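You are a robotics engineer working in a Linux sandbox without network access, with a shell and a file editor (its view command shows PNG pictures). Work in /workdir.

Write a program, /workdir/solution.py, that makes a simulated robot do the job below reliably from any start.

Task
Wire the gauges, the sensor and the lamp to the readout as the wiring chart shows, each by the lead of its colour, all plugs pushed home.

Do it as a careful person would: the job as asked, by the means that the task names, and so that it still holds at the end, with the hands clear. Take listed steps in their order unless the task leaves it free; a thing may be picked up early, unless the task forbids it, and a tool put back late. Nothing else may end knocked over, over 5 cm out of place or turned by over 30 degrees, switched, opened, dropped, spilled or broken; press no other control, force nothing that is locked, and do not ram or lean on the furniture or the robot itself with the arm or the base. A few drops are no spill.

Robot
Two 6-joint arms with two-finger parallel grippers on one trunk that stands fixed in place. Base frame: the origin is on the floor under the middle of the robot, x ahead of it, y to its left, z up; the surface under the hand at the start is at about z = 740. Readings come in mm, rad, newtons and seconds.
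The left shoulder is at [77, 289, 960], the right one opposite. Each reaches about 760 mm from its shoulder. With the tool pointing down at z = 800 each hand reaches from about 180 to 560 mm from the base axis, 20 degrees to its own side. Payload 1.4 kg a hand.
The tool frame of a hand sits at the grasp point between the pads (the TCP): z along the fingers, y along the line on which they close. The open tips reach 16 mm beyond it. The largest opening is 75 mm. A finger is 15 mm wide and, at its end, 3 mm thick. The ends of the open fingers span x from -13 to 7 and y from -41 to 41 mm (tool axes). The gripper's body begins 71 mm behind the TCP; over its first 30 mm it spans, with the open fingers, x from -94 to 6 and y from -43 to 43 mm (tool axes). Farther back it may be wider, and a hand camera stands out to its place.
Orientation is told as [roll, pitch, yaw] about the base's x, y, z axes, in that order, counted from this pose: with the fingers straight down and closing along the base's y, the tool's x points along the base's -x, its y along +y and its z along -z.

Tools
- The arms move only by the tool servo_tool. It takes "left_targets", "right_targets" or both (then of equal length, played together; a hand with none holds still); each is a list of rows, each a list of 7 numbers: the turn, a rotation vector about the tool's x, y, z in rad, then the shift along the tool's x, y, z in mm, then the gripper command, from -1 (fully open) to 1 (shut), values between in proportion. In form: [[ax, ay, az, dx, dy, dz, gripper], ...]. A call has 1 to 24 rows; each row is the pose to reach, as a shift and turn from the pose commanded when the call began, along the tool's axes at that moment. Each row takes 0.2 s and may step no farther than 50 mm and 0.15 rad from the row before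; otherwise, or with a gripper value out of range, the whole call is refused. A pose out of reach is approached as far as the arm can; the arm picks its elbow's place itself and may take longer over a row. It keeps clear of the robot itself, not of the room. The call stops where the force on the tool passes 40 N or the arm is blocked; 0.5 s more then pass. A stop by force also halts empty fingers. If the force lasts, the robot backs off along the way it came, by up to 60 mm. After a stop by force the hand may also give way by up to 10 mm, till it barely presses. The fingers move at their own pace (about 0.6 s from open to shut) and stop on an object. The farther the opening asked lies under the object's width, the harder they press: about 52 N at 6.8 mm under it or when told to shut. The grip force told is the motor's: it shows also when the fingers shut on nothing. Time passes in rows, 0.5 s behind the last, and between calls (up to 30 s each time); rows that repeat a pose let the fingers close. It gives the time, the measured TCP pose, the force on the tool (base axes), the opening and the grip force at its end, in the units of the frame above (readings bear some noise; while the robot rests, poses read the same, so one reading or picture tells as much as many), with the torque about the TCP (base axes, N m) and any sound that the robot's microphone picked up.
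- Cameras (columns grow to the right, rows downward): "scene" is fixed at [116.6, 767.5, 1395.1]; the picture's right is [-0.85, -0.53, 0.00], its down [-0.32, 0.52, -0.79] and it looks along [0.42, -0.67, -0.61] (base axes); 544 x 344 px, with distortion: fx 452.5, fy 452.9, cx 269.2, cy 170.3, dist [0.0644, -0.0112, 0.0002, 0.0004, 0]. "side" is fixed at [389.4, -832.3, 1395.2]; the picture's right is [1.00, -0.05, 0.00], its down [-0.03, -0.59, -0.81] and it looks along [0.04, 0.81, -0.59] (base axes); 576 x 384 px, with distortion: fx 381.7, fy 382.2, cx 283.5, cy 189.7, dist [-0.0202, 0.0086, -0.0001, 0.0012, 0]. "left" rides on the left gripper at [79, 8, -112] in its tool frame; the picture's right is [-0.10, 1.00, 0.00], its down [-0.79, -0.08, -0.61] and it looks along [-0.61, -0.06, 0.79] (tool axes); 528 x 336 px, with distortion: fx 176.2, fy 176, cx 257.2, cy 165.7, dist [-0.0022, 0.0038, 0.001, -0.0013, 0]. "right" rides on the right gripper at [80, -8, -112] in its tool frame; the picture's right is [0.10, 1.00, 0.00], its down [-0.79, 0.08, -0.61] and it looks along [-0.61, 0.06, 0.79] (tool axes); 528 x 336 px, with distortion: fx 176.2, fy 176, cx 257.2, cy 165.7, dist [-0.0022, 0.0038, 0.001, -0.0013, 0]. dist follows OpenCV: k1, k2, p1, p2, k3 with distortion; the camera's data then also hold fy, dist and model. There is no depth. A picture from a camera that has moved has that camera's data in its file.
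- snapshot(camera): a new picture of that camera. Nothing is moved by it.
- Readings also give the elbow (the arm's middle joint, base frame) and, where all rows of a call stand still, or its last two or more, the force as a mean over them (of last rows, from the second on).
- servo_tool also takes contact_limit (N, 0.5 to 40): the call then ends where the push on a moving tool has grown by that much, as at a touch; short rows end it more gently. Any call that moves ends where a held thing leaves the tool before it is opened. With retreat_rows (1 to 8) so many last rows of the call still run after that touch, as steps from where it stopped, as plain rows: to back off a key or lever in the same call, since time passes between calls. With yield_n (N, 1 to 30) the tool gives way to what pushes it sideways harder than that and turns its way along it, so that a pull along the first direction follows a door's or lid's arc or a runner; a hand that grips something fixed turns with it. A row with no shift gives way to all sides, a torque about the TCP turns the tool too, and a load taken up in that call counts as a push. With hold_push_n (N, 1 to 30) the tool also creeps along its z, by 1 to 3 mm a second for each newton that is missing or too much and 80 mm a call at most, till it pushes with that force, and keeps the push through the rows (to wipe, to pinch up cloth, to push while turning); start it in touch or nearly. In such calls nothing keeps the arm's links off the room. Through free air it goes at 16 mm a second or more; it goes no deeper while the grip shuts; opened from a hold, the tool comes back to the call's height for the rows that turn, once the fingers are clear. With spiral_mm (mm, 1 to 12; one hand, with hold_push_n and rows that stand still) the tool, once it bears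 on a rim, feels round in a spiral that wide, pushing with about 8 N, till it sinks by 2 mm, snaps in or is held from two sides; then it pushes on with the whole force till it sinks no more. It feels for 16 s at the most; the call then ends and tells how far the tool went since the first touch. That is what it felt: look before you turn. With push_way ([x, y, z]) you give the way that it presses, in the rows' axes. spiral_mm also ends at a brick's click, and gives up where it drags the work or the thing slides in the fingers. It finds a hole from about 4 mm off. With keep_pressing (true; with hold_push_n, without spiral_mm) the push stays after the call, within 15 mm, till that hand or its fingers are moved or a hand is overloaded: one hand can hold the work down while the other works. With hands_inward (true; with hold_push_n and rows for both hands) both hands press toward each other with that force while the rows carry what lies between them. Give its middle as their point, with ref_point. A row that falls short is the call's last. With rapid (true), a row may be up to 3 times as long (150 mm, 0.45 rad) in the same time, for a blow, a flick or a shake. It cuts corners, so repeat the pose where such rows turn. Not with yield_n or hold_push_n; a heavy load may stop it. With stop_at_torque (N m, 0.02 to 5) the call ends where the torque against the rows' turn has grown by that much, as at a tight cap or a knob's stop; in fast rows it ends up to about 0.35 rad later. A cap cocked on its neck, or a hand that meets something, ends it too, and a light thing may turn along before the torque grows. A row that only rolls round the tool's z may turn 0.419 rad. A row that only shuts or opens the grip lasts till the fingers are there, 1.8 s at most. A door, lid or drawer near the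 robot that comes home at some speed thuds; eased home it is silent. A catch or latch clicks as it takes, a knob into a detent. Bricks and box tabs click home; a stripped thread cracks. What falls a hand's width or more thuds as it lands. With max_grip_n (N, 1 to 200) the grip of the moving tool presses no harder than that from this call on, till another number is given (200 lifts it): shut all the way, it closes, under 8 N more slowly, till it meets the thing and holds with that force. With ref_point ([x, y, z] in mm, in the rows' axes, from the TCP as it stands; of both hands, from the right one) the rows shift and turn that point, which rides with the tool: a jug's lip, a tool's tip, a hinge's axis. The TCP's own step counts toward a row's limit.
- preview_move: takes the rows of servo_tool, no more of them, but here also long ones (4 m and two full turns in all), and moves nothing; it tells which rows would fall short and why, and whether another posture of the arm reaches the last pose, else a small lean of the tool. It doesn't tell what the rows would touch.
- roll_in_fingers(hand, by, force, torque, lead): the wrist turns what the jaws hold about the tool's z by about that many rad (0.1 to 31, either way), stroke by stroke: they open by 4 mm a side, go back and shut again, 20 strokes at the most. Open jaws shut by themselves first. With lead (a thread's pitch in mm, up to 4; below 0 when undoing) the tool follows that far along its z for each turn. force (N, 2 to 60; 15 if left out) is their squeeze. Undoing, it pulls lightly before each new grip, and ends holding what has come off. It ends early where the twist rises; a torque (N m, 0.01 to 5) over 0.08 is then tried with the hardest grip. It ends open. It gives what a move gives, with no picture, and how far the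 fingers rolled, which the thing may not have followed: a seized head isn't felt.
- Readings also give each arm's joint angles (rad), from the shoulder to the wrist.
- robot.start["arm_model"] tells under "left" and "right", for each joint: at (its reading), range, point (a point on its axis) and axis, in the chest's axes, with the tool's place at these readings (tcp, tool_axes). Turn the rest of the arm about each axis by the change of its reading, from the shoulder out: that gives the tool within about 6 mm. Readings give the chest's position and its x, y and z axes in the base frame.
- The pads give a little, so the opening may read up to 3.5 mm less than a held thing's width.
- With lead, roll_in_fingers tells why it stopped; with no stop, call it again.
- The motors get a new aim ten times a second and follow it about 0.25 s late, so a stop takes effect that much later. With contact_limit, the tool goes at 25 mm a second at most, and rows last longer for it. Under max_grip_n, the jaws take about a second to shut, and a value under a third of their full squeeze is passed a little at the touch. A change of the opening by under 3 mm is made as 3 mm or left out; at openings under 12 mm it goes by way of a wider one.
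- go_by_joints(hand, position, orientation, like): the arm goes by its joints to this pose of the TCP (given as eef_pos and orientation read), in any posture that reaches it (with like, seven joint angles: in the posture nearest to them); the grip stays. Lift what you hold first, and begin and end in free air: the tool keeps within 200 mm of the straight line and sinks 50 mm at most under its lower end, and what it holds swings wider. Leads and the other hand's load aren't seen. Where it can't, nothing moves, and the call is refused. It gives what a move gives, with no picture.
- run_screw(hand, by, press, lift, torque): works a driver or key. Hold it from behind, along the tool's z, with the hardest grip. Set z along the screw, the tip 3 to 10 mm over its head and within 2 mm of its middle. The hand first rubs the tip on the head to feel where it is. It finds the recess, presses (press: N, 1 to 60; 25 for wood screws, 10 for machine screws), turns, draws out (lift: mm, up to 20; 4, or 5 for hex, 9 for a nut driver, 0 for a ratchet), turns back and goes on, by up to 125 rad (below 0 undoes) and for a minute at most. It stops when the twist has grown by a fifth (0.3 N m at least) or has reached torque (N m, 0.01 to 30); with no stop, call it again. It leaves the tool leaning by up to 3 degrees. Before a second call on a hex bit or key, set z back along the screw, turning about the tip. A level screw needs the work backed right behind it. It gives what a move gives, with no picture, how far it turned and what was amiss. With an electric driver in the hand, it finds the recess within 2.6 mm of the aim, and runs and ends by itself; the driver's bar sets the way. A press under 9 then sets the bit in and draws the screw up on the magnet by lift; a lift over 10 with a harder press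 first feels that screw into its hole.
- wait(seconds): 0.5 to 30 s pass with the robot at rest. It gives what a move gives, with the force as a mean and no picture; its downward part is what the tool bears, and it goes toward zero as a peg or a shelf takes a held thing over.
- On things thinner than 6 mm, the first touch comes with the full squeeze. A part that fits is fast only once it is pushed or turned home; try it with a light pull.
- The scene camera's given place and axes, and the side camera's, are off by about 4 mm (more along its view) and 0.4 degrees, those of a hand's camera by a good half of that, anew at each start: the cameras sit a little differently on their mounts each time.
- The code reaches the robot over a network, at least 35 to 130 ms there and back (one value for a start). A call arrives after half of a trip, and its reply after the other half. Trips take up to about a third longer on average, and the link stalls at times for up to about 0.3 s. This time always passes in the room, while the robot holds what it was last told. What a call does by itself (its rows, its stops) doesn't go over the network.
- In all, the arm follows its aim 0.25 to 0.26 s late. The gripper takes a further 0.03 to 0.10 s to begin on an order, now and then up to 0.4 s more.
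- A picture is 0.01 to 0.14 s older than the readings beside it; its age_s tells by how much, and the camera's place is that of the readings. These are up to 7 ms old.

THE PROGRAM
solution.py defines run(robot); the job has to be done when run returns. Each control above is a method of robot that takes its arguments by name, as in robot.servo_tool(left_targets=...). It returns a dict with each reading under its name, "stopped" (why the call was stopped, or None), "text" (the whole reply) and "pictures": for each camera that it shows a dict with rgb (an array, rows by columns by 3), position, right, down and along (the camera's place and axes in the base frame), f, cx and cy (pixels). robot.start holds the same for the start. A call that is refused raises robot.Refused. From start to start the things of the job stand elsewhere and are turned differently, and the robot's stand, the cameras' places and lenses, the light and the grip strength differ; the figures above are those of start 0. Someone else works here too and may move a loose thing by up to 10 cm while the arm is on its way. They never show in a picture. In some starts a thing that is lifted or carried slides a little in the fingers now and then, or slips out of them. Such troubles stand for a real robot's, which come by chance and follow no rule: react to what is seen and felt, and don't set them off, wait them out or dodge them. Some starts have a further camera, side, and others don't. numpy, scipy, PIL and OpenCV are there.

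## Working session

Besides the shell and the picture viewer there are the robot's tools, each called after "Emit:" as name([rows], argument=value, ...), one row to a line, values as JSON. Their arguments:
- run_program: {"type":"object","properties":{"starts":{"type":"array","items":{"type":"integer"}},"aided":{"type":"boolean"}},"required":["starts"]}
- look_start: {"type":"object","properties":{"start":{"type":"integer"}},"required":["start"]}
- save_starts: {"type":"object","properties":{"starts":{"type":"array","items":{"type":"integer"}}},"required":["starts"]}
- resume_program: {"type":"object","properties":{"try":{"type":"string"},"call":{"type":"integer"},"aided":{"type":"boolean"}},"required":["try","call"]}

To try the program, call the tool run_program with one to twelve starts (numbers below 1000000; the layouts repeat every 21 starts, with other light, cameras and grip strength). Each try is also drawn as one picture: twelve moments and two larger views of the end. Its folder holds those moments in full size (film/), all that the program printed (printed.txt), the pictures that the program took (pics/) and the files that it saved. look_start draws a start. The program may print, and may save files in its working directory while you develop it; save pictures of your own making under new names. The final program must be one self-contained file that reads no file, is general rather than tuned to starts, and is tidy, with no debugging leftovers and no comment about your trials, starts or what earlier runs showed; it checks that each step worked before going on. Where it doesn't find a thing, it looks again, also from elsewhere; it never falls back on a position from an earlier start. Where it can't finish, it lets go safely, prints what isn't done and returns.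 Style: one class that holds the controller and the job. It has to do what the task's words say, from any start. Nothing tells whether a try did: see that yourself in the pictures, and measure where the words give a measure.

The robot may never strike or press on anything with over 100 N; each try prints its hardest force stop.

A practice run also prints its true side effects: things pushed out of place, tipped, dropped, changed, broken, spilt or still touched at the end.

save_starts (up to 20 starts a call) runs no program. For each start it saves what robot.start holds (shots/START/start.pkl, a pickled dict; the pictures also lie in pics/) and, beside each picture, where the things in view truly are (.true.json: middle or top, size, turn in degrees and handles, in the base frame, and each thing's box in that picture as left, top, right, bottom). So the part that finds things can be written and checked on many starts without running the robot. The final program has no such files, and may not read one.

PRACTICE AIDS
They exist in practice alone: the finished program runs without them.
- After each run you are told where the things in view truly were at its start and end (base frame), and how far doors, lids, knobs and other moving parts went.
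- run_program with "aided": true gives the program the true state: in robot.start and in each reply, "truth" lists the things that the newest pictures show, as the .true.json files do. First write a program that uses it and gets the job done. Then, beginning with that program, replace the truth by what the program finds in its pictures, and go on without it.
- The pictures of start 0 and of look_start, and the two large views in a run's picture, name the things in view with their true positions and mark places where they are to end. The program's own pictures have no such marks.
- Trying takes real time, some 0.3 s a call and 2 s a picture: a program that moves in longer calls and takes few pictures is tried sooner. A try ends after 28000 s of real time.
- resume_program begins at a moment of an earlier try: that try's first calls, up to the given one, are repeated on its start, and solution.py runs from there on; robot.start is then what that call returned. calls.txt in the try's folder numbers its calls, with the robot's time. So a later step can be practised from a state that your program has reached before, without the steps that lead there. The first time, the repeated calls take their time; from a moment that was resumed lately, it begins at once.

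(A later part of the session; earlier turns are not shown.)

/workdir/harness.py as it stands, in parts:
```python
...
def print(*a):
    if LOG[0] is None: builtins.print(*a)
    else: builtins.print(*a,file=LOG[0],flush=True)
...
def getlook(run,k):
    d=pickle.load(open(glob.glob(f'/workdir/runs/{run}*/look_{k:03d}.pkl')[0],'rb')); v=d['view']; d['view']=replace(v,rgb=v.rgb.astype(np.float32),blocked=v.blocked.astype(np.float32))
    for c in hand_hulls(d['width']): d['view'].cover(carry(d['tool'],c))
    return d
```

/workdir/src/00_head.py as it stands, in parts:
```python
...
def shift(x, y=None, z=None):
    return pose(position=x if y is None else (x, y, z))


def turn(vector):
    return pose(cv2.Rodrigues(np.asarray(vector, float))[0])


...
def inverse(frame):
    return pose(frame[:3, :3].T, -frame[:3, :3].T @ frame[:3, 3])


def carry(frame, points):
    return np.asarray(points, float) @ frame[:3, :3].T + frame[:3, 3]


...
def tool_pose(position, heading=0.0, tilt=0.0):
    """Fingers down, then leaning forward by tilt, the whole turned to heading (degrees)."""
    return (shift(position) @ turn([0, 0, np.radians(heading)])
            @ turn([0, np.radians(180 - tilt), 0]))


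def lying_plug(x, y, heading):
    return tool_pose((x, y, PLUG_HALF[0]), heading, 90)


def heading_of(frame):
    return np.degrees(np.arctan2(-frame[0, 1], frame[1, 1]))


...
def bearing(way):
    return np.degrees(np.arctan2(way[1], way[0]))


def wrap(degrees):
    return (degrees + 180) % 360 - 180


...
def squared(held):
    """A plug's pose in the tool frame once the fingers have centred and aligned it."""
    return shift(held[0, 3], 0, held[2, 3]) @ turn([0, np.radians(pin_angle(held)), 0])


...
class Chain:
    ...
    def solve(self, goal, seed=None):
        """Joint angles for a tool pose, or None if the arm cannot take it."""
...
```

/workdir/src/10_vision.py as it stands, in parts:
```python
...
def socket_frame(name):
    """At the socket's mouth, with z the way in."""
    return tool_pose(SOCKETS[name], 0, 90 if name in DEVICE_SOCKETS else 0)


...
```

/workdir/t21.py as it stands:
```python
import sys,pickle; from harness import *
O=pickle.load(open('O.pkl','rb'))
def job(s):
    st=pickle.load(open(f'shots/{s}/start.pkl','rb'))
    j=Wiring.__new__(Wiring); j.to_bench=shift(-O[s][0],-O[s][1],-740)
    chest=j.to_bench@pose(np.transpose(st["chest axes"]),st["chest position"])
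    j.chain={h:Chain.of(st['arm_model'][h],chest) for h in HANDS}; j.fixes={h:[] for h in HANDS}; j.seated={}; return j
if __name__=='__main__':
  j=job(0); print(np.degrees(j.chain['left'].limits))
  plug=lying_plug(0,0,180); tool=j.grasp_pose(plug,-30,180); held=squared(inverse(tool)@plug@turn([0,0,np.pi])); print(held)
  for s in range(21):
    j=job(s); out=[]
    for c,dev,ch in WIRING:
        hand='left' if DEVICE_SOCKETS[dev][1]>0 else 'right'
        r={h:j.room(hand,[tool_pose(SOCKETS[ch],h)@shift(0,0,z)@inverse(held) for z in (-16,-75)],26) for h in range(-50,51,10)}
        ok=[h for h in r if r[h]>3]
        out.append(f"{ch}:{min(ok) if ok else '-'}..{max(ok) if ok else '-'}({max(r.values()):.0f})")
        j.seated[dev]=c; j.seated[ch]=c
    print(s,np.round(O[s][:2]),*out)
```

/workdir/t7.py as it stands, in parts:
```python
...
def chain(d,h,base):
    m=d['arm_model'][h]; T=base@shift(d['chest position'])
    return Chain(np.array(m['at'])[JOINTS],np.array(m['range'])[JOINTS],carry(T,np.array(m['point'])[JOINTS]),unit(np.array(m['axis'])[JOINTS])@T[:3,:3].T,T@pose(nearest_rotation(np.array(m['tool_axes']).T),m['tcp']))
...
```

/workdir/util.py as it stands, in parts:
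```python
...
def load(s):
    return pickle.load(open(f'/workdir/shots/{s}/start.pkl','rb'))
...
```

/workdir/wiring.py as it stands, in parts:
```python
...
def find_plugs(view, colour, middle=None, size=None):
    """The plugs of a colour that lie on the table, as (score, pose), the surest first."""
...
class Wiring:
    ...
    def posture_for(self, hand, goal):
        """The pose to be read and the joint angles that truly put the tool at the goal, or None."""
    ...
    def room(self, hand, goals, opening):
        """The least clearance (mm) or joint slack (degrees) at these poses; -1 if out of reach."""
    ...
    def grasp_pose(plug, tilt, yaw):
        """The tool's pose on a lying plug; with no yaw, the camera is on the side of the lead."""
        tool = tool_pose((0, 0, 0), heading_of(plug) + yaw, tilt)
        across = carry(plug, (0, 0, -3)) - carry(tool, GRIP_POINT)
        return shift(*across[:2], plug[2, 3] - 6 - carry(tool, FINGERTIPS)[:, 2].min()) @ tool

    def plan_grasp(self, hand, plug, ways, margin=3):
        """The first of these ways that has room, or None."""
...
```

View /workdir/v/a.png

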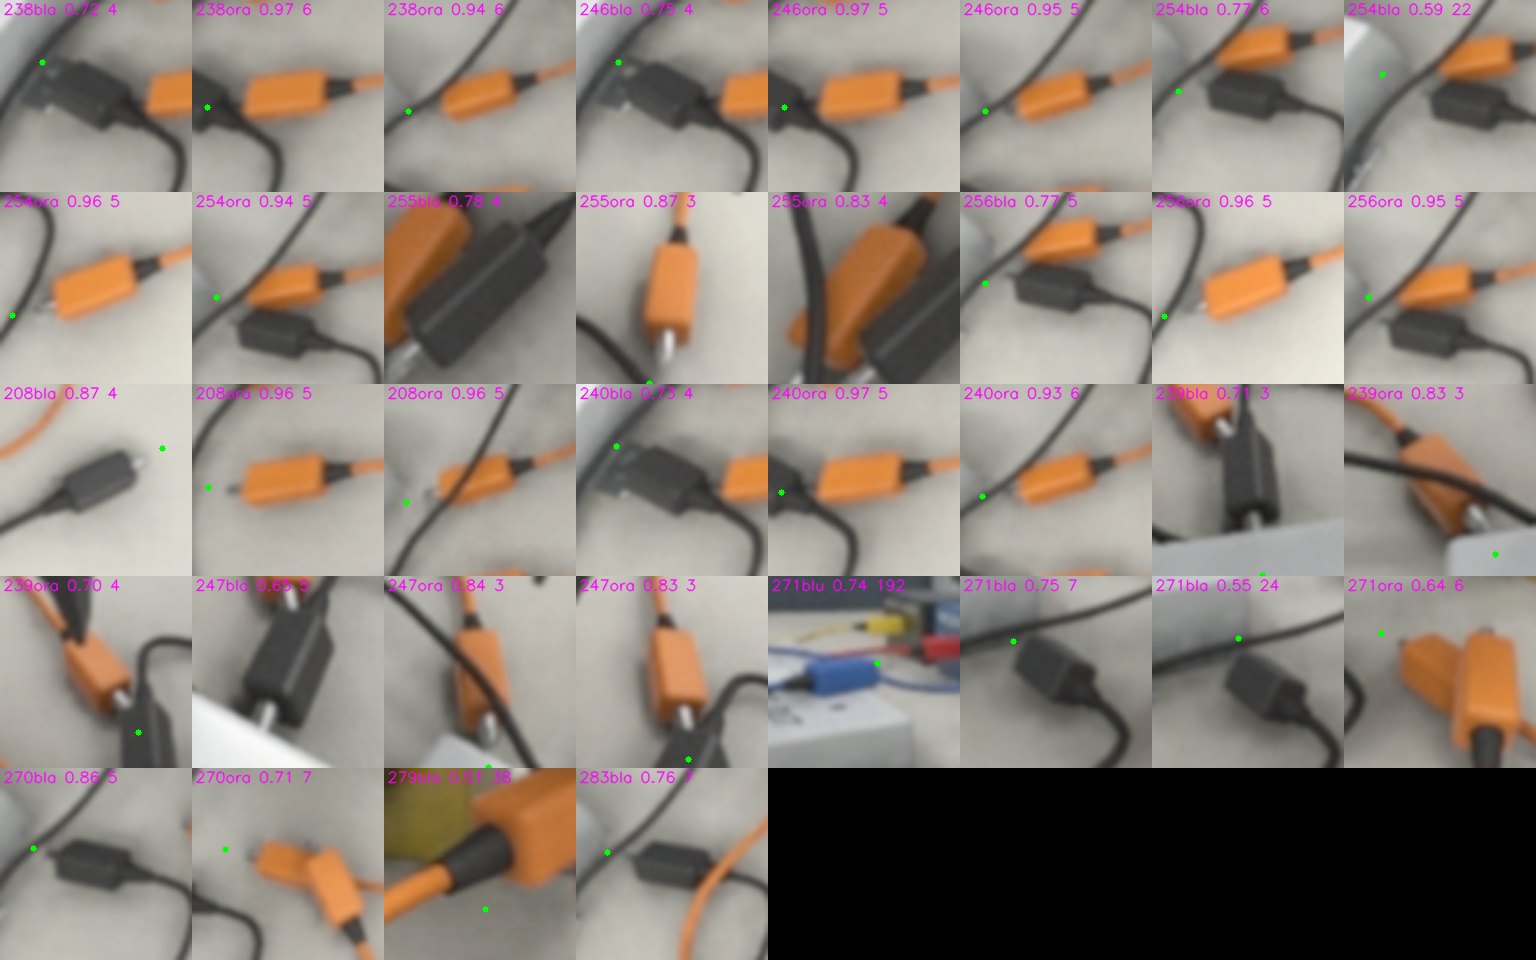

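```bash
cd /workdir; cat > t33.py <<'E'
import sys; from harness import *
good=[];bad=[];t0=time.time();n=0
for run in ('025_start0','025_start2','024','023'):
  for f in sorted(glob.glob(f'runs/{run}*/look_*.pkl'))[::3]:
    k=int(f[-7:-4]); d=getlook(f.split('/')[1],k); v=d['view']
    if d['held'] is not None or d['tool'][2,3]<60 or not d['truth']: continue
    for c in PIN_LENGTH:
        n+=1
        for sc,p in find_plugs(v,c):
            if np.linalg.norm(p[:3,3]-v.eye)>420: continue
            T=[(np.linalg.norm(t[1][:2]-p[:2,3]),t[1][2]) for t in d['truth'] if t[0].startswith(c)] or [(999,0)]
            (good if min(T)[0]<13 else bad).append((c,round(sc,2),f.split('/')[1][-8:],k,p[:2,3].round(),round(min(T)[0]),min(T)[1]))
print((time.time()-t0)/n)
for c in PIN_LENGTH: print(c,np.percentile([g[1] for g in good if g[0]==c],[0,5,25,50]),len([g for g in good if g[0]==c]))
for b in bad:
    if b[1]>.58: print(b)
E
python t33.py
```

```text
0.27552856424803374
yellow [0.53 0.73 0.8  0.91] 66
red [0.73 0.79 0.85 0.92] 24
blue [0.7  0.72 0.86 0.91] 13
black [0.59 0.64 0.71 0.76] 35
orange [0.56 0.63 0.82 0.93] 66
('red', np.float64(0.62), '5_start0', 10, array([119., 418.]), 43, np.float64(8.0))
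('red', np.float64(0.86), '5_start0', 16, array([125., 368.]), 14, np.float64(8.0))
('red', np.float64(0.73), '5_start0', 22, array([155., 357.]), 29, np.float64(24.0))
('black', np.float64(0.65), '3_start0', 28, array([185.,  -8.]), 349, np.float64(8.0))
```

```bash
cd /workdir; cat > t34.py <<'E'
from t21 import *; import json
def leads(s):
    out={}
    for f in glob.glob(f'shots/{s}/pics/*.true.json'):
        d=json.load(open(f)); T=d['things'] if 'things' in d else d
        for t in T:
            c=t['name'].split()[0]
            if t['name'].endswith('lead'): out.setdefault(c,{})['lead']=np.array(t['corners'])[:,:2]-O[s%21][:2]
            if t['name'].endswith('plug'): out.setdefault(c,{}).setdefault('plugs',set()).add(tuple(np.array(t['centre'][:2])-O[s%21][:2]))
    res={}
    for c,d in out.items():
        P=[]
        for p in d.get('plugs',[]):
            e=min(d['lead'][[0,-1]],key=lambda e:np.linalg.norm(e-p)); P.append(lying_plug(*p,bearing(np.array(p)-e)))
        res[c]=P
    return res
if __name__=='__main__':
  j=job(0); print(np.degrees(j.chain['left'].limits).round().tolist())
  for s in range(21):
    j=job(s); L=leads(s); out=[]
    for c,dev,ch in WIRING:
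        hand='left' if DEVICE_SOCKETS[dev][1]>0 else 'right'
        P=L.get(c,[])
        if len(P)<2: out.append(f'{c[:3]} ?'); continue
        P.sort(key=lambda p:-SIDE[hand]*sum(carry(inverse(p),q[:3,3])[1] for q in P))
        t=''
        for p in P:
            w=j.plan_grasp(hand,p,[(t,0) for t in (40,30,20,10,0,-10)]+[(t,180) for t in (15,0,30)])
            t+=' '+('--' if w is None else str(w[0]) if w[1]==0 else 'F')
        out.append(f"{c[:3]}({P[0][0,3]:.0f},{P[0][1,3]:.0f},{wrap(heading_of(P[0])-bearing(P[0][:2,3]-j.chain[hand].points[0,:2])):.0f}){t}")
    print(s,' | '.join(out))
E
python t34.py
```

```text
[[-148.0, 173.0], [-88.0, 118.0], [2.0, 175.0], [-88.0, 88.0], [2.0, 178.0], [-118.0, 118.0]]
0 red(160,306,-77) 40 40 | blu(143,-342,92) 40 40 | yel(76,168,-32) 40 20 | bla(193,-357,100) 30 -- | ora(61,-192,49) 40 40
1 red(240,379,-70) 40 40 | blu(5,-304,99) 30 40 | yel(10,190,-3) 40 40 | bla(403,-247,107) -- -- | ora(7,-181,111) 10 20
2 red(136,393,-106) 20 40 | blu(88,-310,119) 0 F | yel(53,203,-49) 40 40 | bla(199,-326,77) 40 40 | ora(65,-150,122) F F
3 red(201,306,-26) 40 30 | blu(61,-304,116) 0 -- | yel(118,146,-61) 20 40 | bla(296,-340,112) -- -- | ora(8,-171,83) 40 40
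4 red(264,363,-65) 40 40 | blu(78,-290,87) 40 40 | yel(-36,267,-57) 40 40 | bla(209,-391,29) 40 30 | ora(56,-170,167) F --
5 red(61,347,-95) 40 40 | blu(137,-265,116) -- -10 | yel(-67,176,-55) 40 40 | bla(207,-388,27) 40 20 | ora(60,-172,3) 40 40
6 red(194,349,-108) -- 40 | blu(81,-278,16) 40 40 | yel(94,200,-40) 40 40 | bla(248,-389,114) -- 0 | ora(32,-249,99) 30 30
7 red(146,357,-81) 40 40 | blu(81,-362,110) 20 20 | yel(19,224,-20) 40 30 | bla(196,-321,96) 30 -- | ora(22,-210,90) 40 40
8 red(298,312,-87) -- -- | blu(140,-372,12) 40 40 | yel(28,220,-25) 40 30 | bla(333,-361,-8) 40 40 | ora(-69,-190,56) 40 40
9 red(65,263,-94) 40 40 | blu(76,-310,83) 40 40 | yel(-47,232,-109) 10 40 | bla(313,-219,54) -- -- | ora(74,-218,108) 20 F
10 red(212,348,-55) 40 40 | blu(138,-334,117) 0 F | yel(-23,220,-28) 40 40 | bla(324,-316,122) -- -- | ora(45,-187,90) 40 30
11 red(286,333,-88) -- 40 | blu(133,-307,92) 40 40 | yel(93,220,-25) 40 30 | bla(281,-365,98) -- 30 | ora(70,-217,-13) 40 40
12 red(129,403,-150) F 40 | blu(145,-361,87) 40 40 | yel(78,202,-45) 40 -10 | bla(208,-378,106) 10 -- | ora(107,-242,-8) 40 40
13 red(50,338,-75) 40 40 | blu(2,-300,109) 20 30 | yel(29,239,-64) 40 40 | bla(131,-343,92) 40 40 | ora(70,-147,100) 30 30
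14 red(178,350,-109) 20 40 | blu(-1,-301,87) 40 40 | yel(81,271,-82) 40 30 | bla(133,-358,91) 40 40 | ora(131,-232,-15) 40 40
15 red(283,304,-87) -- -- | blu(74,-368,115) 10 10 | yel(-58,203,-55) 40 40 | bla(254,-313,123) -- -- | ora(-44,-175,44) 40 40
16 red(201,381,-46) 40 -10 | blu(153,-314,16) 40 40 | yel(67,190,-16) 40 40 | bla(107,-411,108) 20 -- | ora(105,-135,103) 10 F
17 red(279,316,-63) -- F | blu(-2,-312,94) 40 40 | yel(-12,224,-95) 30 40 | bla(318,-236,81) -- -- | ora(99,-168,66) 40 40
18 red(210,345,-96) -- 30 | blu(117,-324,10) 40 40 | yel(-39,195,-87) 40 40 | bla ? | ora(106,-167,-6) 40 40
19 red(234,361,-75) 40 40 | blu(138,-372,19) 40 40 | yel(80,269,-28) 40 40 | bla(310,-324,116) -- -- | ora(18,-216,99) 30 20
20 red(283,311,-42) -- 0 | blu(77,-242,-18) 40 40 | yel(28,220,-48) 40 40 | bla(375,-281,102) -- -- | ora(-44,-210,64) 40 40
```

```bash
cd /workdir; cat > t35.py <<'E'
from t21 import *
for al in (-10,0,10):
  print('alpha',al)
  held=shift(4,0,10)@turn([0,np.radians(al),0])
  for s in range(21):
    j=job(s); out=[]; bad=False
    for c,dev,ch in WIRING:
        hand='left' if DEVICE_SOCKETS[dev][1]>0 else 'right'
        r={h:j.room(hand,[tool_pose(SOCKETS[ch],h)@shift(0,0,z)@inverse(held) for z in (-16,-55)],26) for h in range(-90,91,15)}
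        ok=[h for h in r if r[h]>3]
        out.append(f"{ch}:{min(ok) if ok else '-'}..{max(ok) if ok else '-'}({max(r.values()):.0f})"); bad|=len(ok)<5
        j.seated[dev]=c; j.seated[ch]=c
    if bad: print(s,np.round(O[s][:2]),*out)
print([tuple(np.round(O[s][:2]).astype(int).tolist()) for s in range(21)])
E
python t35.py
```

```text
alpha -10
0 [352  30] 3:-90..75(8) 1:-60..-45(6) 2:0..0(3) TRIG:-75..0(8) OUT:-75..0(8)
1 [ 349. -116.] 3:45..60(8) 1:-75..90(8) 2:-..-(-0) TRIG:-90..0(8) OUT:-90..0(8)
2 [ 349. -118.] 3:45..60(8) 1:-75..90(8) 2:-..-(-0) TRIG:-90..0(8) OUT:-90..0(8)
3 [405. -70.] 3:60..75(8) 1:-75..-45(8) 2:-..-(-1) TRIG:-90..0(8) OUT:-90..0(8)
4 [352. -70.] 3:30..60(8) 1:-75..-15(8) 2:-..-(1) TRIG:-90..0(8) OUT:-90..0(8)
5 [400. -72.] 3:60..75(8) 1:-75..-45(8) 2:-..-(-1) TRIG:-90..0(8) OUT:-90..0(8)
6 [407. -18.] 3:45..75(8) 1:-75..-60(5) 2:-..-(-0) TRIG:-90..-30(8) OUT:-90..-15(8)
7 [351. -26.] 3:15..75(8) 1:-75..-30(8) 2:0..0(3) TRIG:-75..0(8) OUT:-90..0(8)
8 [354. -16.] 3:15..75(8) 1:-60..-30(8) 2:0..0(3) TRIG:-75..0(8) OUT:-90..0(8)
9 [299.  25.] 3:-90..75(8) 1:-60..-30(8) 2:0..0(3) TRIG:-75..0(8) OUT:-75..0(8)
10 [350. -75.] 3:30..60(8) 1:-75..90(8) 2:-..-(1) TRIG:-90..0(8) OUT:-90..0(8)
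11 [301.  -9.] 3:-90..75(8) 1:-60..-15(8) 2:0..0(3) TRIG:-75..0(8) OUT:-75..0(8)
12 [356.  82.] 3:-90..90(8) 1:-..-(-1) 2:0..0(3) TRIG:-75..-30(8) OUT:-75..-15(8)
13 [400. -74.] 3:60..75(8) 1:-75..-45(8) 2:-..-(-1) TRIG:-90..0(8) OUT:-90..0(8)
14 [348.  37.] 3:-90..75(8) 1:-60..-45(5) 2:0..0(3) TRIG:-75..0(8) OUT:-75..0(8)
15 [399. -23.] 3:45..75(8) 1:-75..-60(5) 2:-..-(-0) TRIG:-90..-15(8) OUT:-90..0(8)
16 [407. -33.] 3:45..75(8) 1:-75..-60(5) 2:-..-(-0) TRIG:-90..-15(8) OUT:-90..0(8)
17 [351.  82.] 3:-90..90(8) 1:-..-(-1) 2:0..0(3) TRIG:-75..-30(8) OUT:-75..0(8)
18 [371.  62.] 3:-90..75(8) 1:-..-(-1) 2:0..0(3) TRIG:-75..-30(8) OUT:-75..-15(8)
19 [ 304. -124.] 3:30..60(8) 1:-75..90(8) 2:-..-(1) TRIG:-90..0(8) OUT:-90..0(8)
20 [351.  33.] 3:-90..75(8) 1:-60..-45(6) 2:0..0(3) TRIG:-75..0(8) OUT:-75..0(8)
alpha 0
0 [352  30] 3:-90..75(9) 1:-60..-45(9) 2:-..-(3) TRIG:-75..0(9) OUT:-75..0(9)
1 [ 349. -116.] 3:60..60(9) 1:-75..90(9) 2:-..-(2) TRIG:-90..0(10) OUT:-90..0(10)
2 [ 349. -118.] 3:60..60(9) 1:-75..90(9) 2:-..-(2) TRIG:-90..0(10) OUT:-90..0(10)
3 [405. -70.] 3:60..75(5) 1:-75..-15(9) 2:-..-(-1) TRIG:-90..0(9) OUT:-90..0(9)
4 [352. -70.] 3:15..60(9) 1:-75..90(9) 2:-..-(3) TRIG:-90..0(10) OUT:-90..0(10)
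5 [400. -72.] 3:60..60(6) 1:-75..90(9) 2:-..-(-1) TRIG:-90..0(9) OUT:-90..0(10)
6 [407. -18.] 3:30..75(9) 1:-75..-60(7) 2:-..-(3) TRIG:-75..0(9) OUT:-90..0(9)
7 [351. -26.] 3:-90..75(9) 1:-60..90(9) 2:-..-(3) TRIG:-75..0(10) OUT:-90..0(10)
8 [354. -16.] 3:-90..75(9) 1:-60..-15(9) 2:-..-(3) TRIG:-75..0(9) OUT:-75..0(10)
9 [299.  25.] 3:-90..75(10) 1:-60..0(9) 2:-..-(3) TRIG:-60..0(10) OUT:-75..0(10)
10 [350. -75.] 3:15..60(9) 1:-75..90(9) 2:-..-(3) TRIG:-90..0(10) OUT:-90..0(10)
11 [301.  -9.] 3:-90..60(9) 1:-60..90(9) 2:-..-(3) TRIG:-75..0(10) OUT:-75..0(10)
12 [356.  82.] 3:-90..75(10) 1:-..-(-1) 2:-..-(3) TRIG:-60..0(9) OUT:-75..0(9)
13 [400. -74.] 3:60..60(6) 1:-75..90(9) 2:-..-(-1) TRIG:-90..0(9) OUT:-90..0(10)
14 [348.  37.] 3:-90..75(9) 1:-60..-60(9) 2:-..-(3) TRIG:-75..0(9) OUT:-75..0(9)
15 [399. -23.] 3:30..75(9) 1:-75..-45(9) 2:-..-(3) TRIG:-75..0(9) OUT:-90..0(9)
16 [407. -33.] 3:45..75(9) 1:-75..-45(9) 2:-..-(3) TRIG:-75..0(9) OUT:-90..0(9)
17 [351.  82.] 3:-90..75(10) 1:-..-(-1) 2:-..-(3) TRIG:-60..0(9) OUT:-75..0(9)
18 [371.  62.] 3:-90..75(9) 1:-..-(-1) 2:-..-(3) TRIG:-75..0(9) OUT:-75..0(9)
19 [ 304. -124.] 3:30..60(9) 1:-75..90(10) 2:-..-(3) TRIG:-90..0(10) OUT:-90..0(10)
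20 [351.  33.] 3:-90..75(9) 1:-60..-60(9) 2:-..-(3) TRIG:-75..0(9) OUT:-75..0(9)
alpha 10
0 [352  30] 3:-90..75(10) 1:-..-(-1) 2:-90..15(5) TRIG:-60..90(10) OUT:-75..90(10)
1 [ 349. -116.] 3:-..-(-1) 1:-75..90(10) 2:-90..15(5) TRIG:-90..90(10) OUT:-90..90(10)
2 [ 349. -118.] 3:-..-(-1) 1:-75..90(10) 2:-90..15(5) TRIG:-90..90(10) OUT:-90..90(10)
3 [405. -70.] 3:-..-(-1) 1:-75..90(10) 2:-90..15(5) TRIG:-75..90(10) OUT:-90..90(10)
4 [352. -70.] 3:-90..60(10) 1:-60..90(10) 2:-90..15(5) TRIG:-75..90(10) OUT:-90..90(10)
5 [400. -72.] 3:-..-(-1) 1:-75..90(10) 2:-90..15(5) TRIG:-75..90(10) OUT:-90..90(10)
6 [407. -18.] 3:-90..75(10) 1:-..-(-1) 2:-90..15(5) TRIG:-75..90(10) OUT:-75..90(10)
7 [351. -26.] 3:-90..60(10) 1:-60..90(10) 2:-90..15(5) TRIG:-75..90(10) OUT:-75..90(10)
8 [354. -16.] 3:-90..60(10) 1:-60..90(10) 2:-90..15(5) TRIG:-75..90(10) OUT:-75..90(10)
9 [299.  25.] 3:-90..60(10) 1:-60..90(10) 2:-90..15(5) TRIG:-60..90(10) OUT:-60..90(10)
10 [350. -75.] 3:-90..60(10) 1:-60..90(10) 2:-90..15(5) TRIG:-75..90(10) OUT:-90..90(10)
11 [301.  -9.] 3:-90..60(10) 1:-60..90(10) 2:-90..15(5) TRIG:-60..90(10) OUT:-75..90(10)
12 [356.  82.] 3:-90..75(10) 1:-..-(-1) 2:-90..15(5) TRIG:-60..90(10) OUT:-60..90(10)
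13 [400. -74.] 3:-..-(-1) 1:-75..90(10) 2:-90..15(5) TRIG:-90..90(10) OUT:-90..90(10)
14 [348.  37.] 3:-90..75(10) 1:-..-(-1) 2:-90..15(5) TRIG:-60..90(10) OUT:-75..90(10)
15 [399. -23.] 3:-90..75(10) 1:-60..90(10) 2:-90..15(5) TRIG:-75..90(10) OUT:-75..90(10)
16 [407. -33.] 3:-90..60(10) 1:-60..90(10) 2:-90..15(5) TRIG:-75..90(10) OUT:-90..90(10)
17 [351.  82.] 3:-90..75(10) 1:-..-(-1) 2:-90..15(5) TRIG:-60..90(10) OUT:-60..90(10)
18 [371.  62.] 3:-90..75(10) 1:-..-(-1) 2:-90..15(5) TRIG:-60..90(10) OUT:-75..90(10)
19 [ 304. -124.] 3:-90..45(10) 1:-60..90(10) 2:-90..15(5) TRIG:-90..90(10) OUT:-90..90(10)
20 [351.  33.] 3:-90..75(10) 1:-..-(-1) 2:-90..15(5) TRIG:-60..90(10) OUT:-75..90(10)
[(352, 30), (349, -116), (349, -118), (405, -70), (352, -70), (400, -72), (407, -18), (351, -26), (354, -16), (299, 25), (350, -75), (301, -9), (356, 82), (400, -74), (348, 37), (399, -23), (407, -33), (351, 82), (371, 62), (304, -124), (351, 33)]
```

```bash
cd /workdir; cat > t35.py <<'E'
from t21 import *
j=job(0); a=j.chain['left'].solve(tool_pose((100,100,50),0,0)); print(np.degrees(a))
for al in (-10,20,30,40):
  print('alpha',al)
  held=shift(PIVOT)@turn([0,np.radians(al+50),0])@shift(-PIVOT)@shift(-2.4,0,14.9)@turn([0,np.radians(-50),0]); print(held[:3,3])
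  for s in (0,2,3,6,9,11,12,16,18,19):
    j=job(s); out=[]; bad=False
    for c,dev,ch in WIRING:
        hand='left' if DEVICE_SOCKETS[dev][1]>0 else 'right'
        G=lambda h:[tool_pose(SOCKETS[ch],h)@shift(0,0,z)@inverse(held) for z in (-16,-55)]
        r={h:j.room(hand,G(h),26) for h in range(-90,91,15)}
        ok=[h for h in r if r[h]>3]
        el={h:np.degrees(j.posture_for(hand,G(h)[1])[1][2]) for h in ok}
        out.append(f"{ch}:{min(ok)}..{max(ok)}({max(r.values()):.0f}) e{max(el.values()):.0f}@{max(el,key=el.get)}" if ok else ch+' none')
        j.seated[dev]=c; j.seated[ch]=c
    print(s,np.round(O[s][:2]),' | '.join(out))
E
python t35.py
```

```text
[21.31 53.2  70.92 55.88 90.   21.31]
alpha -10
[ 4.96  0.   10.33]
0 [352  30] 3:-90..75(8) e96@75 | 1:-60..-45(6) e52@-60 | 2:0..0(4) e64@0 | TRIG:-75..0(8) e93@-75 | OUT:-75..0(8) e99@-75
2 [ 349. -118.] 3:45..60(8) e49@60 | 1:-75..90(8) e98@-75 | 2 none | TRIG:-90..0(8) e116@-90 | OUT:-90..0(8) e117@-90
3 [405. -70.] 3:60..75(8) e56@75 | 1:-75..-45(8) e72@-75 | 2 none | TRIG:-90..0(8) e97@-90 | OUT:-90..0(8) e100@-90
6 [407. -18.] 3:45..75(8) e70@75 | 1:-75..-60(5) e58@-75 | 2 none | TRIG:-90..-30(8) e91@-90 | OUT:-90..-15(8) e96@-90
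9 [299.  25.] 3:-90..75(8) e109@75 | 1:-60..-30(8) e73@-60 | 2:0..0(4) e82@0 | TRIG:-75..0(8) e108@-75 | OUT:-75..0(8) e114@-75
11 [301.  -9.] 3:-90..75(8) e103@75 | 1:-60..-15(8) e83@-60 | 2:0..0(4) e74@0 | TRIG:-75..0(8) e112@-75 | OUT:-75..0(8) e117@-75
12 [356.  82.] 3:-90..90(8) e109@90 | 1 none | 2:0..0(4) e73@0 | TRIG:-75..-30(8) e82@-75 | OUT:-75..-15(8) e90@-75
16 [407. -33.] 3:45..75(8) e66@75 | 1:-75..-60(5) e62@-75 | 2 none | TRIG:-90..-15(8) e93@-90 | OUT:-90..0(8) e97@-90
18 [371.  62.] 3:-90..75(8) e95@75 | 1 none | 2:0..0(4) e63@0 | TRIG:-75..-30(8) e82@-75 | OUT:-75..-15(8) e89@-75
19 [ 304. -124.] 3:30..60(8) e65@60 | 1:-75..90(8) e111@-75 | 2 none | TRIG:-90..0(8) e128@-90 | OUT:-90..0(8) e128@-90
alpha 20
[7.54 0.   4.3 ]
0 [352  30] 3:-90..60(6) e97@-45 | 1:-30..90(6) e55@45 | 2:-90..-90(5) e100@-90 | TRIG:-60..90(6) e90@0 | OUT:-60..90(6) e99@0
2 [ 349. -118.] 3:-90..15(6) e53@-60 | 1:-60..90(6) e100@45 | 2:-90..-90(5) e65@-90 | TRIG:-75..90(6) e117@0 | OUT:-90..90(6) e121@0
3 [405. -70.] 3:-90..30(6) e52@-45 | 1:-60..90(6) e73@45 | 2:-90..-90(5) e61@-90 | TRIG:-75..90(6) e96@0 | OUT:-90..90(6) e101@0
6 [407. -18.] 3:-90..60(6) e70@-45 | 1:-30..90(6) e55@45 | 2:-90..-90(5) e74@-90 | TRIG:-75..90(6) e86@0 | OUT:-75..90(6) e93@0
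9 [299.  25.] 3:-90..60(6) e108@-45 | 1:-45..90(6) e73@60 | 2:-90..-90(5) e112@-90 | TRIG:-60..90(6) e103@90 | OUT:-60..90(6) e111@0
11 [301.  -9.] 3:-90..60(6) e100@-45 | 1:-45..90(6) e84@60 | 2:-90..-90(5) e105@-90 | TRIG:-60..90(6) e109@0 | OUT:-60..90(6) e117@0
12 [356.  82.] 3:-90..75(6) e106@-30 | 1 none | 2:-90..-90(5) e106@-90 | TRIG:-60..90(6) e75@90 | OUT:-60..90(6) e86@0
16 [407. -33.] 3:-90..60(6) e66@-45 | 1:-45..90(6) e61@45 | 2:-90..-90(5) e71@-90 | TRIG:-75..90(6) e89@0 | OUT:-75..90(6) e96@0
18 [371.  62.] 3:-90..75(6) e99@-30 | 1 none | 2:-90..-90(5) e100@-90 | TRIG:-60..90(6) e76@0 | OUT:-60..90(6) e87@0
19 [ 304. -124.] 3:-90..30(6) e64@-60 | 1:-60..90(6) e111@45 | 2:-90..-90(5) e76@-90 | TRIG:-75..90(6) e127@0 | OUT:-90..90(6) e131@0
alpha 30
[7.66 0.   2.09]
0 [352  30] 3:-90..60(6) e111@-45 | 1:-30..90(6) e77@45 | 2:-90..-90(6) e107@-90 | TRIG:-60..90(6) e100@0 | OUT:-60..90(6) e109@0
2 [ 349. -118.] 3:-90..30(6) e75@-60 | 1:-60..90(6) e113@45 | 2:-90..-90(6) e80@-90 | TRIG:-75..90(6) e124@-15 | OUT:-75..90(6) e129@-15
3 [405. -70.] 3:-90..30(6) e75@-45 | 1:-60..90(6) e90@45 | 2:-90..-90(6) e74@-90 | TRIG:-75..90(6) e108@0 | OUT:-75..90(6) e114@0
6 [407. -18.] 3:-90..45(6) e88@-45 | 1:-30..90(6) e77@45 | 2:-90..-90(6) e84@-90 | TRIG:-60..90(6) e98@0 | OUT:-75..90(6) e106@0
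9 [299.  25.] 3:-90..60(6) e120@-45 | 1:-30..90(6) e90@60 | 2:-90..-90(6) e119@-90 | TRIG:-60..90(6) e112@90 | OUT:-60..90(6) e120@0
11 [301.  -9.] 3:-90..45(6) e113@-45 | 1:-45..90(6) e99@60 | 2:-90..-90(6) e114@-90 | TRIG:-60..90(6) e118@0 | OUT:-60..90(6) e126@0
12 [356.  82.] 3:-90..60(6) e118@-30 | 1:0..90(6) e55@60 | 2:-90..-90(6) e111@-90 | TRIG:-60..90(6) e87@90 | OUT:-60..90(6) e97@0
16 [407. -33.] 3:-90..45(6) e84@-45 | 1:-45..90(6) e81@45 | 2:-90..-90(6) e82@-90 | TRIG:-75..90(6) e101@0 | OUT:-75..90(6) e108@0
18 [371.  62.] 3:-90..60(6) e112@-30 | 1:0..90(6) e59@45 | 2:-90..-90(6) e106@-90 | TRIG:-60..90(6) e88@0 | OUT:-60..90(6) e98@0
19 [ 304. -124.] 3:-90..30(6) e83@-60 | 1:-60..90(6) e123@45 | 2:-90..-90(6) e90@-90 | TRIG:-75..90(6) e137@0 | OUT:-75..90(6) e141@0
alpha 40
[ 7.4  0.  -0.1]
0 [352  30] 3:-90..60(6) e123@-45 | 1:-30..90(6) e93@45 | 2:-90..-75(6) e121@-75 | TRIG:0..90(6) e118@60 | OUT:0..90(6) e123@60
2 [ 349. -118.] 3:-90..30(6) e91@-60 | 1:-60..90(6) e125@45 | 2:-90..-75(6) e98@-75 | TRIG:-75..90(6) e137@0 | OUT:-75..90(6) e142@0
3 [405. -70.] 3:-90..30(6) e91@-45 | 1:-45..90(6) e104@45 | 2:-90..-75(6) e93@-75 | TRIG:0..90(6) e119@0 | OUT:-75..90(6) e125@0
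6 [407. -18.] 3:-90..45(6) e102@-45 | 1:-30..90(6) e93@45 | 2:-90..-75(6) e101@-75 | TRIG:0..90(6) e111@60 | OUT:0..90(6) e117@0
9 [299.  25.] 3:-90..45(6) e132@-45 | 1:-30..90(6) e104@60 | 2:-90..-75(6) e132@-75 | TRIG:0..90(6) e129@60 | OUT:0..90(6) e135@60
11 [301.  -9.] 3:-90..45(6) e125@-45 | 1:-45..90(6) e112@60 | 2:-90..-75(6) e128@-75 | TRIG:0..90(6) e134@60 | OUT:0..90(6) e139@60
12 [356.  82.] 3:-90..60(6) e130@-30 | 1:0..90(6) e76@60 | 2:-90..-75(6) e124@-75 | TRIG:0..90(6) e107@60 | OUT:0..90(6) e115@60
16 [407. -33.] 3:-90..45(6) e99@-45 | 1:-30..90(6) e96@45 | 2:-90..-75(6) e99@-75 | TRIG:0..90(6) e113@60 | OUT:0..90(6) e119@0
18 [371.  62.] 3:-90..60(6) e124@-30 | 1:-15..90(6) e79@45 | 2:-90..-75(6) e119@-75 | TRIG:0..90(6) e108@60 | OUT:0..90(6) e115@60
19 [ 304. -124.] 3:-90..30(6) e98@-60 | 1:-45..90(6) e134@45 | 2:-90..-75(6) e106@-75 | TRIG:0..90(6) e146@0 | OUT:-75..90(6) e145@60
```

```bash
cd /workdir; cat > t36.py <<'E'
from t21 import *
for s in (0,3,9,12,16,19):
    j=job(s); out=[]
    for c,dev,ch in WIRING:
        hand='left' if DEVICE_SOCKETS[dev][1]>0 else 'right'; r=[]
        for tilt in (10,15,20,25,30,35,40,45,50,55):
            plug=lying_plug(0,0,0); held=squared(inverse(j.grasp_pose(plug,tilt,0))@plug)
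            r.append('%3.0f'%j.room(hand,[socket_frame(dev)@shift(0,0,z)@inverse(held) for z in (-16,-60)],26))
        out.append(dev[:4]+''.join(r))
        j.seated[dev]=c; j.seated[ch]=c
    print(s,' | '.join(out))
E
python t36.py
```

```text
0 micr -5 -2  1  4  6  9 11  5 -8-22 | ring -5 -2  1  4  6  9 11  5 -8-22 | heig-19-13 -5  3  6  9 11 12 12 12 | sens -6 -2  1  4  6  9 11 12 12 12 | lamp-31-22-13-12 -3  6 11 12 12 12
3 micr -1 -1 -1  4  6  9 11  5 -8-22 | ring -5 -2  1  4  6  9 11  5 -8-22 | heig-19-13 -5  3  6  9 11 12 12 12 | sens -6 -2  1  4  6  9 11 12 12 12 | lamp-31-22-13-12 -3  6 11 12 12 12
9 micr -5 -2  1  4  6  9 11  5 -8-22 | ring -5 -2  1  4  6  9 11  5 -8-22 | heig-19-13 -5  3  6  9 11 12 12 12 | sens -6 -2  1  4  6  9 11 12 12 12 | lamp-31-22-13-12 -3  6 11 12 12 12
12 micr -5 -2  1  4  6  9 11  5 -8-22 | ring -1 -2  1  4  6  9 11  5 -8-22 | heig-19-13 -5  3  6  9 11 12 12 12 | sens -6 -2  1  4  6  9 11 12 12 12 | lamp-31-22-13-12 -3  6 11 12 12 12
16 micr -1 -1  1  4  6  9 11  5 -8-22 | ring -1 -2  1  4  6  9 11  5 -8-22 | heig-19-13 -5  3  6  9 11 12 12 12 | sens -6 -2  1  4  6  9 11 12 12 12 | lamp-31-22-13-12 -3  6 11 12 12 12
19 micr -5 -2  1  4  6  9 11  5 -8-22 | ring -5 -2  1  4  6  9 11  5 -8-22 | heig-19-13 -5  3  6  9 11 12 12 12 | sens -6 -2  1  4  6  9 11 12 12 12 | lamp-31-22-13-12 -3  6 11 12 12 12
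```

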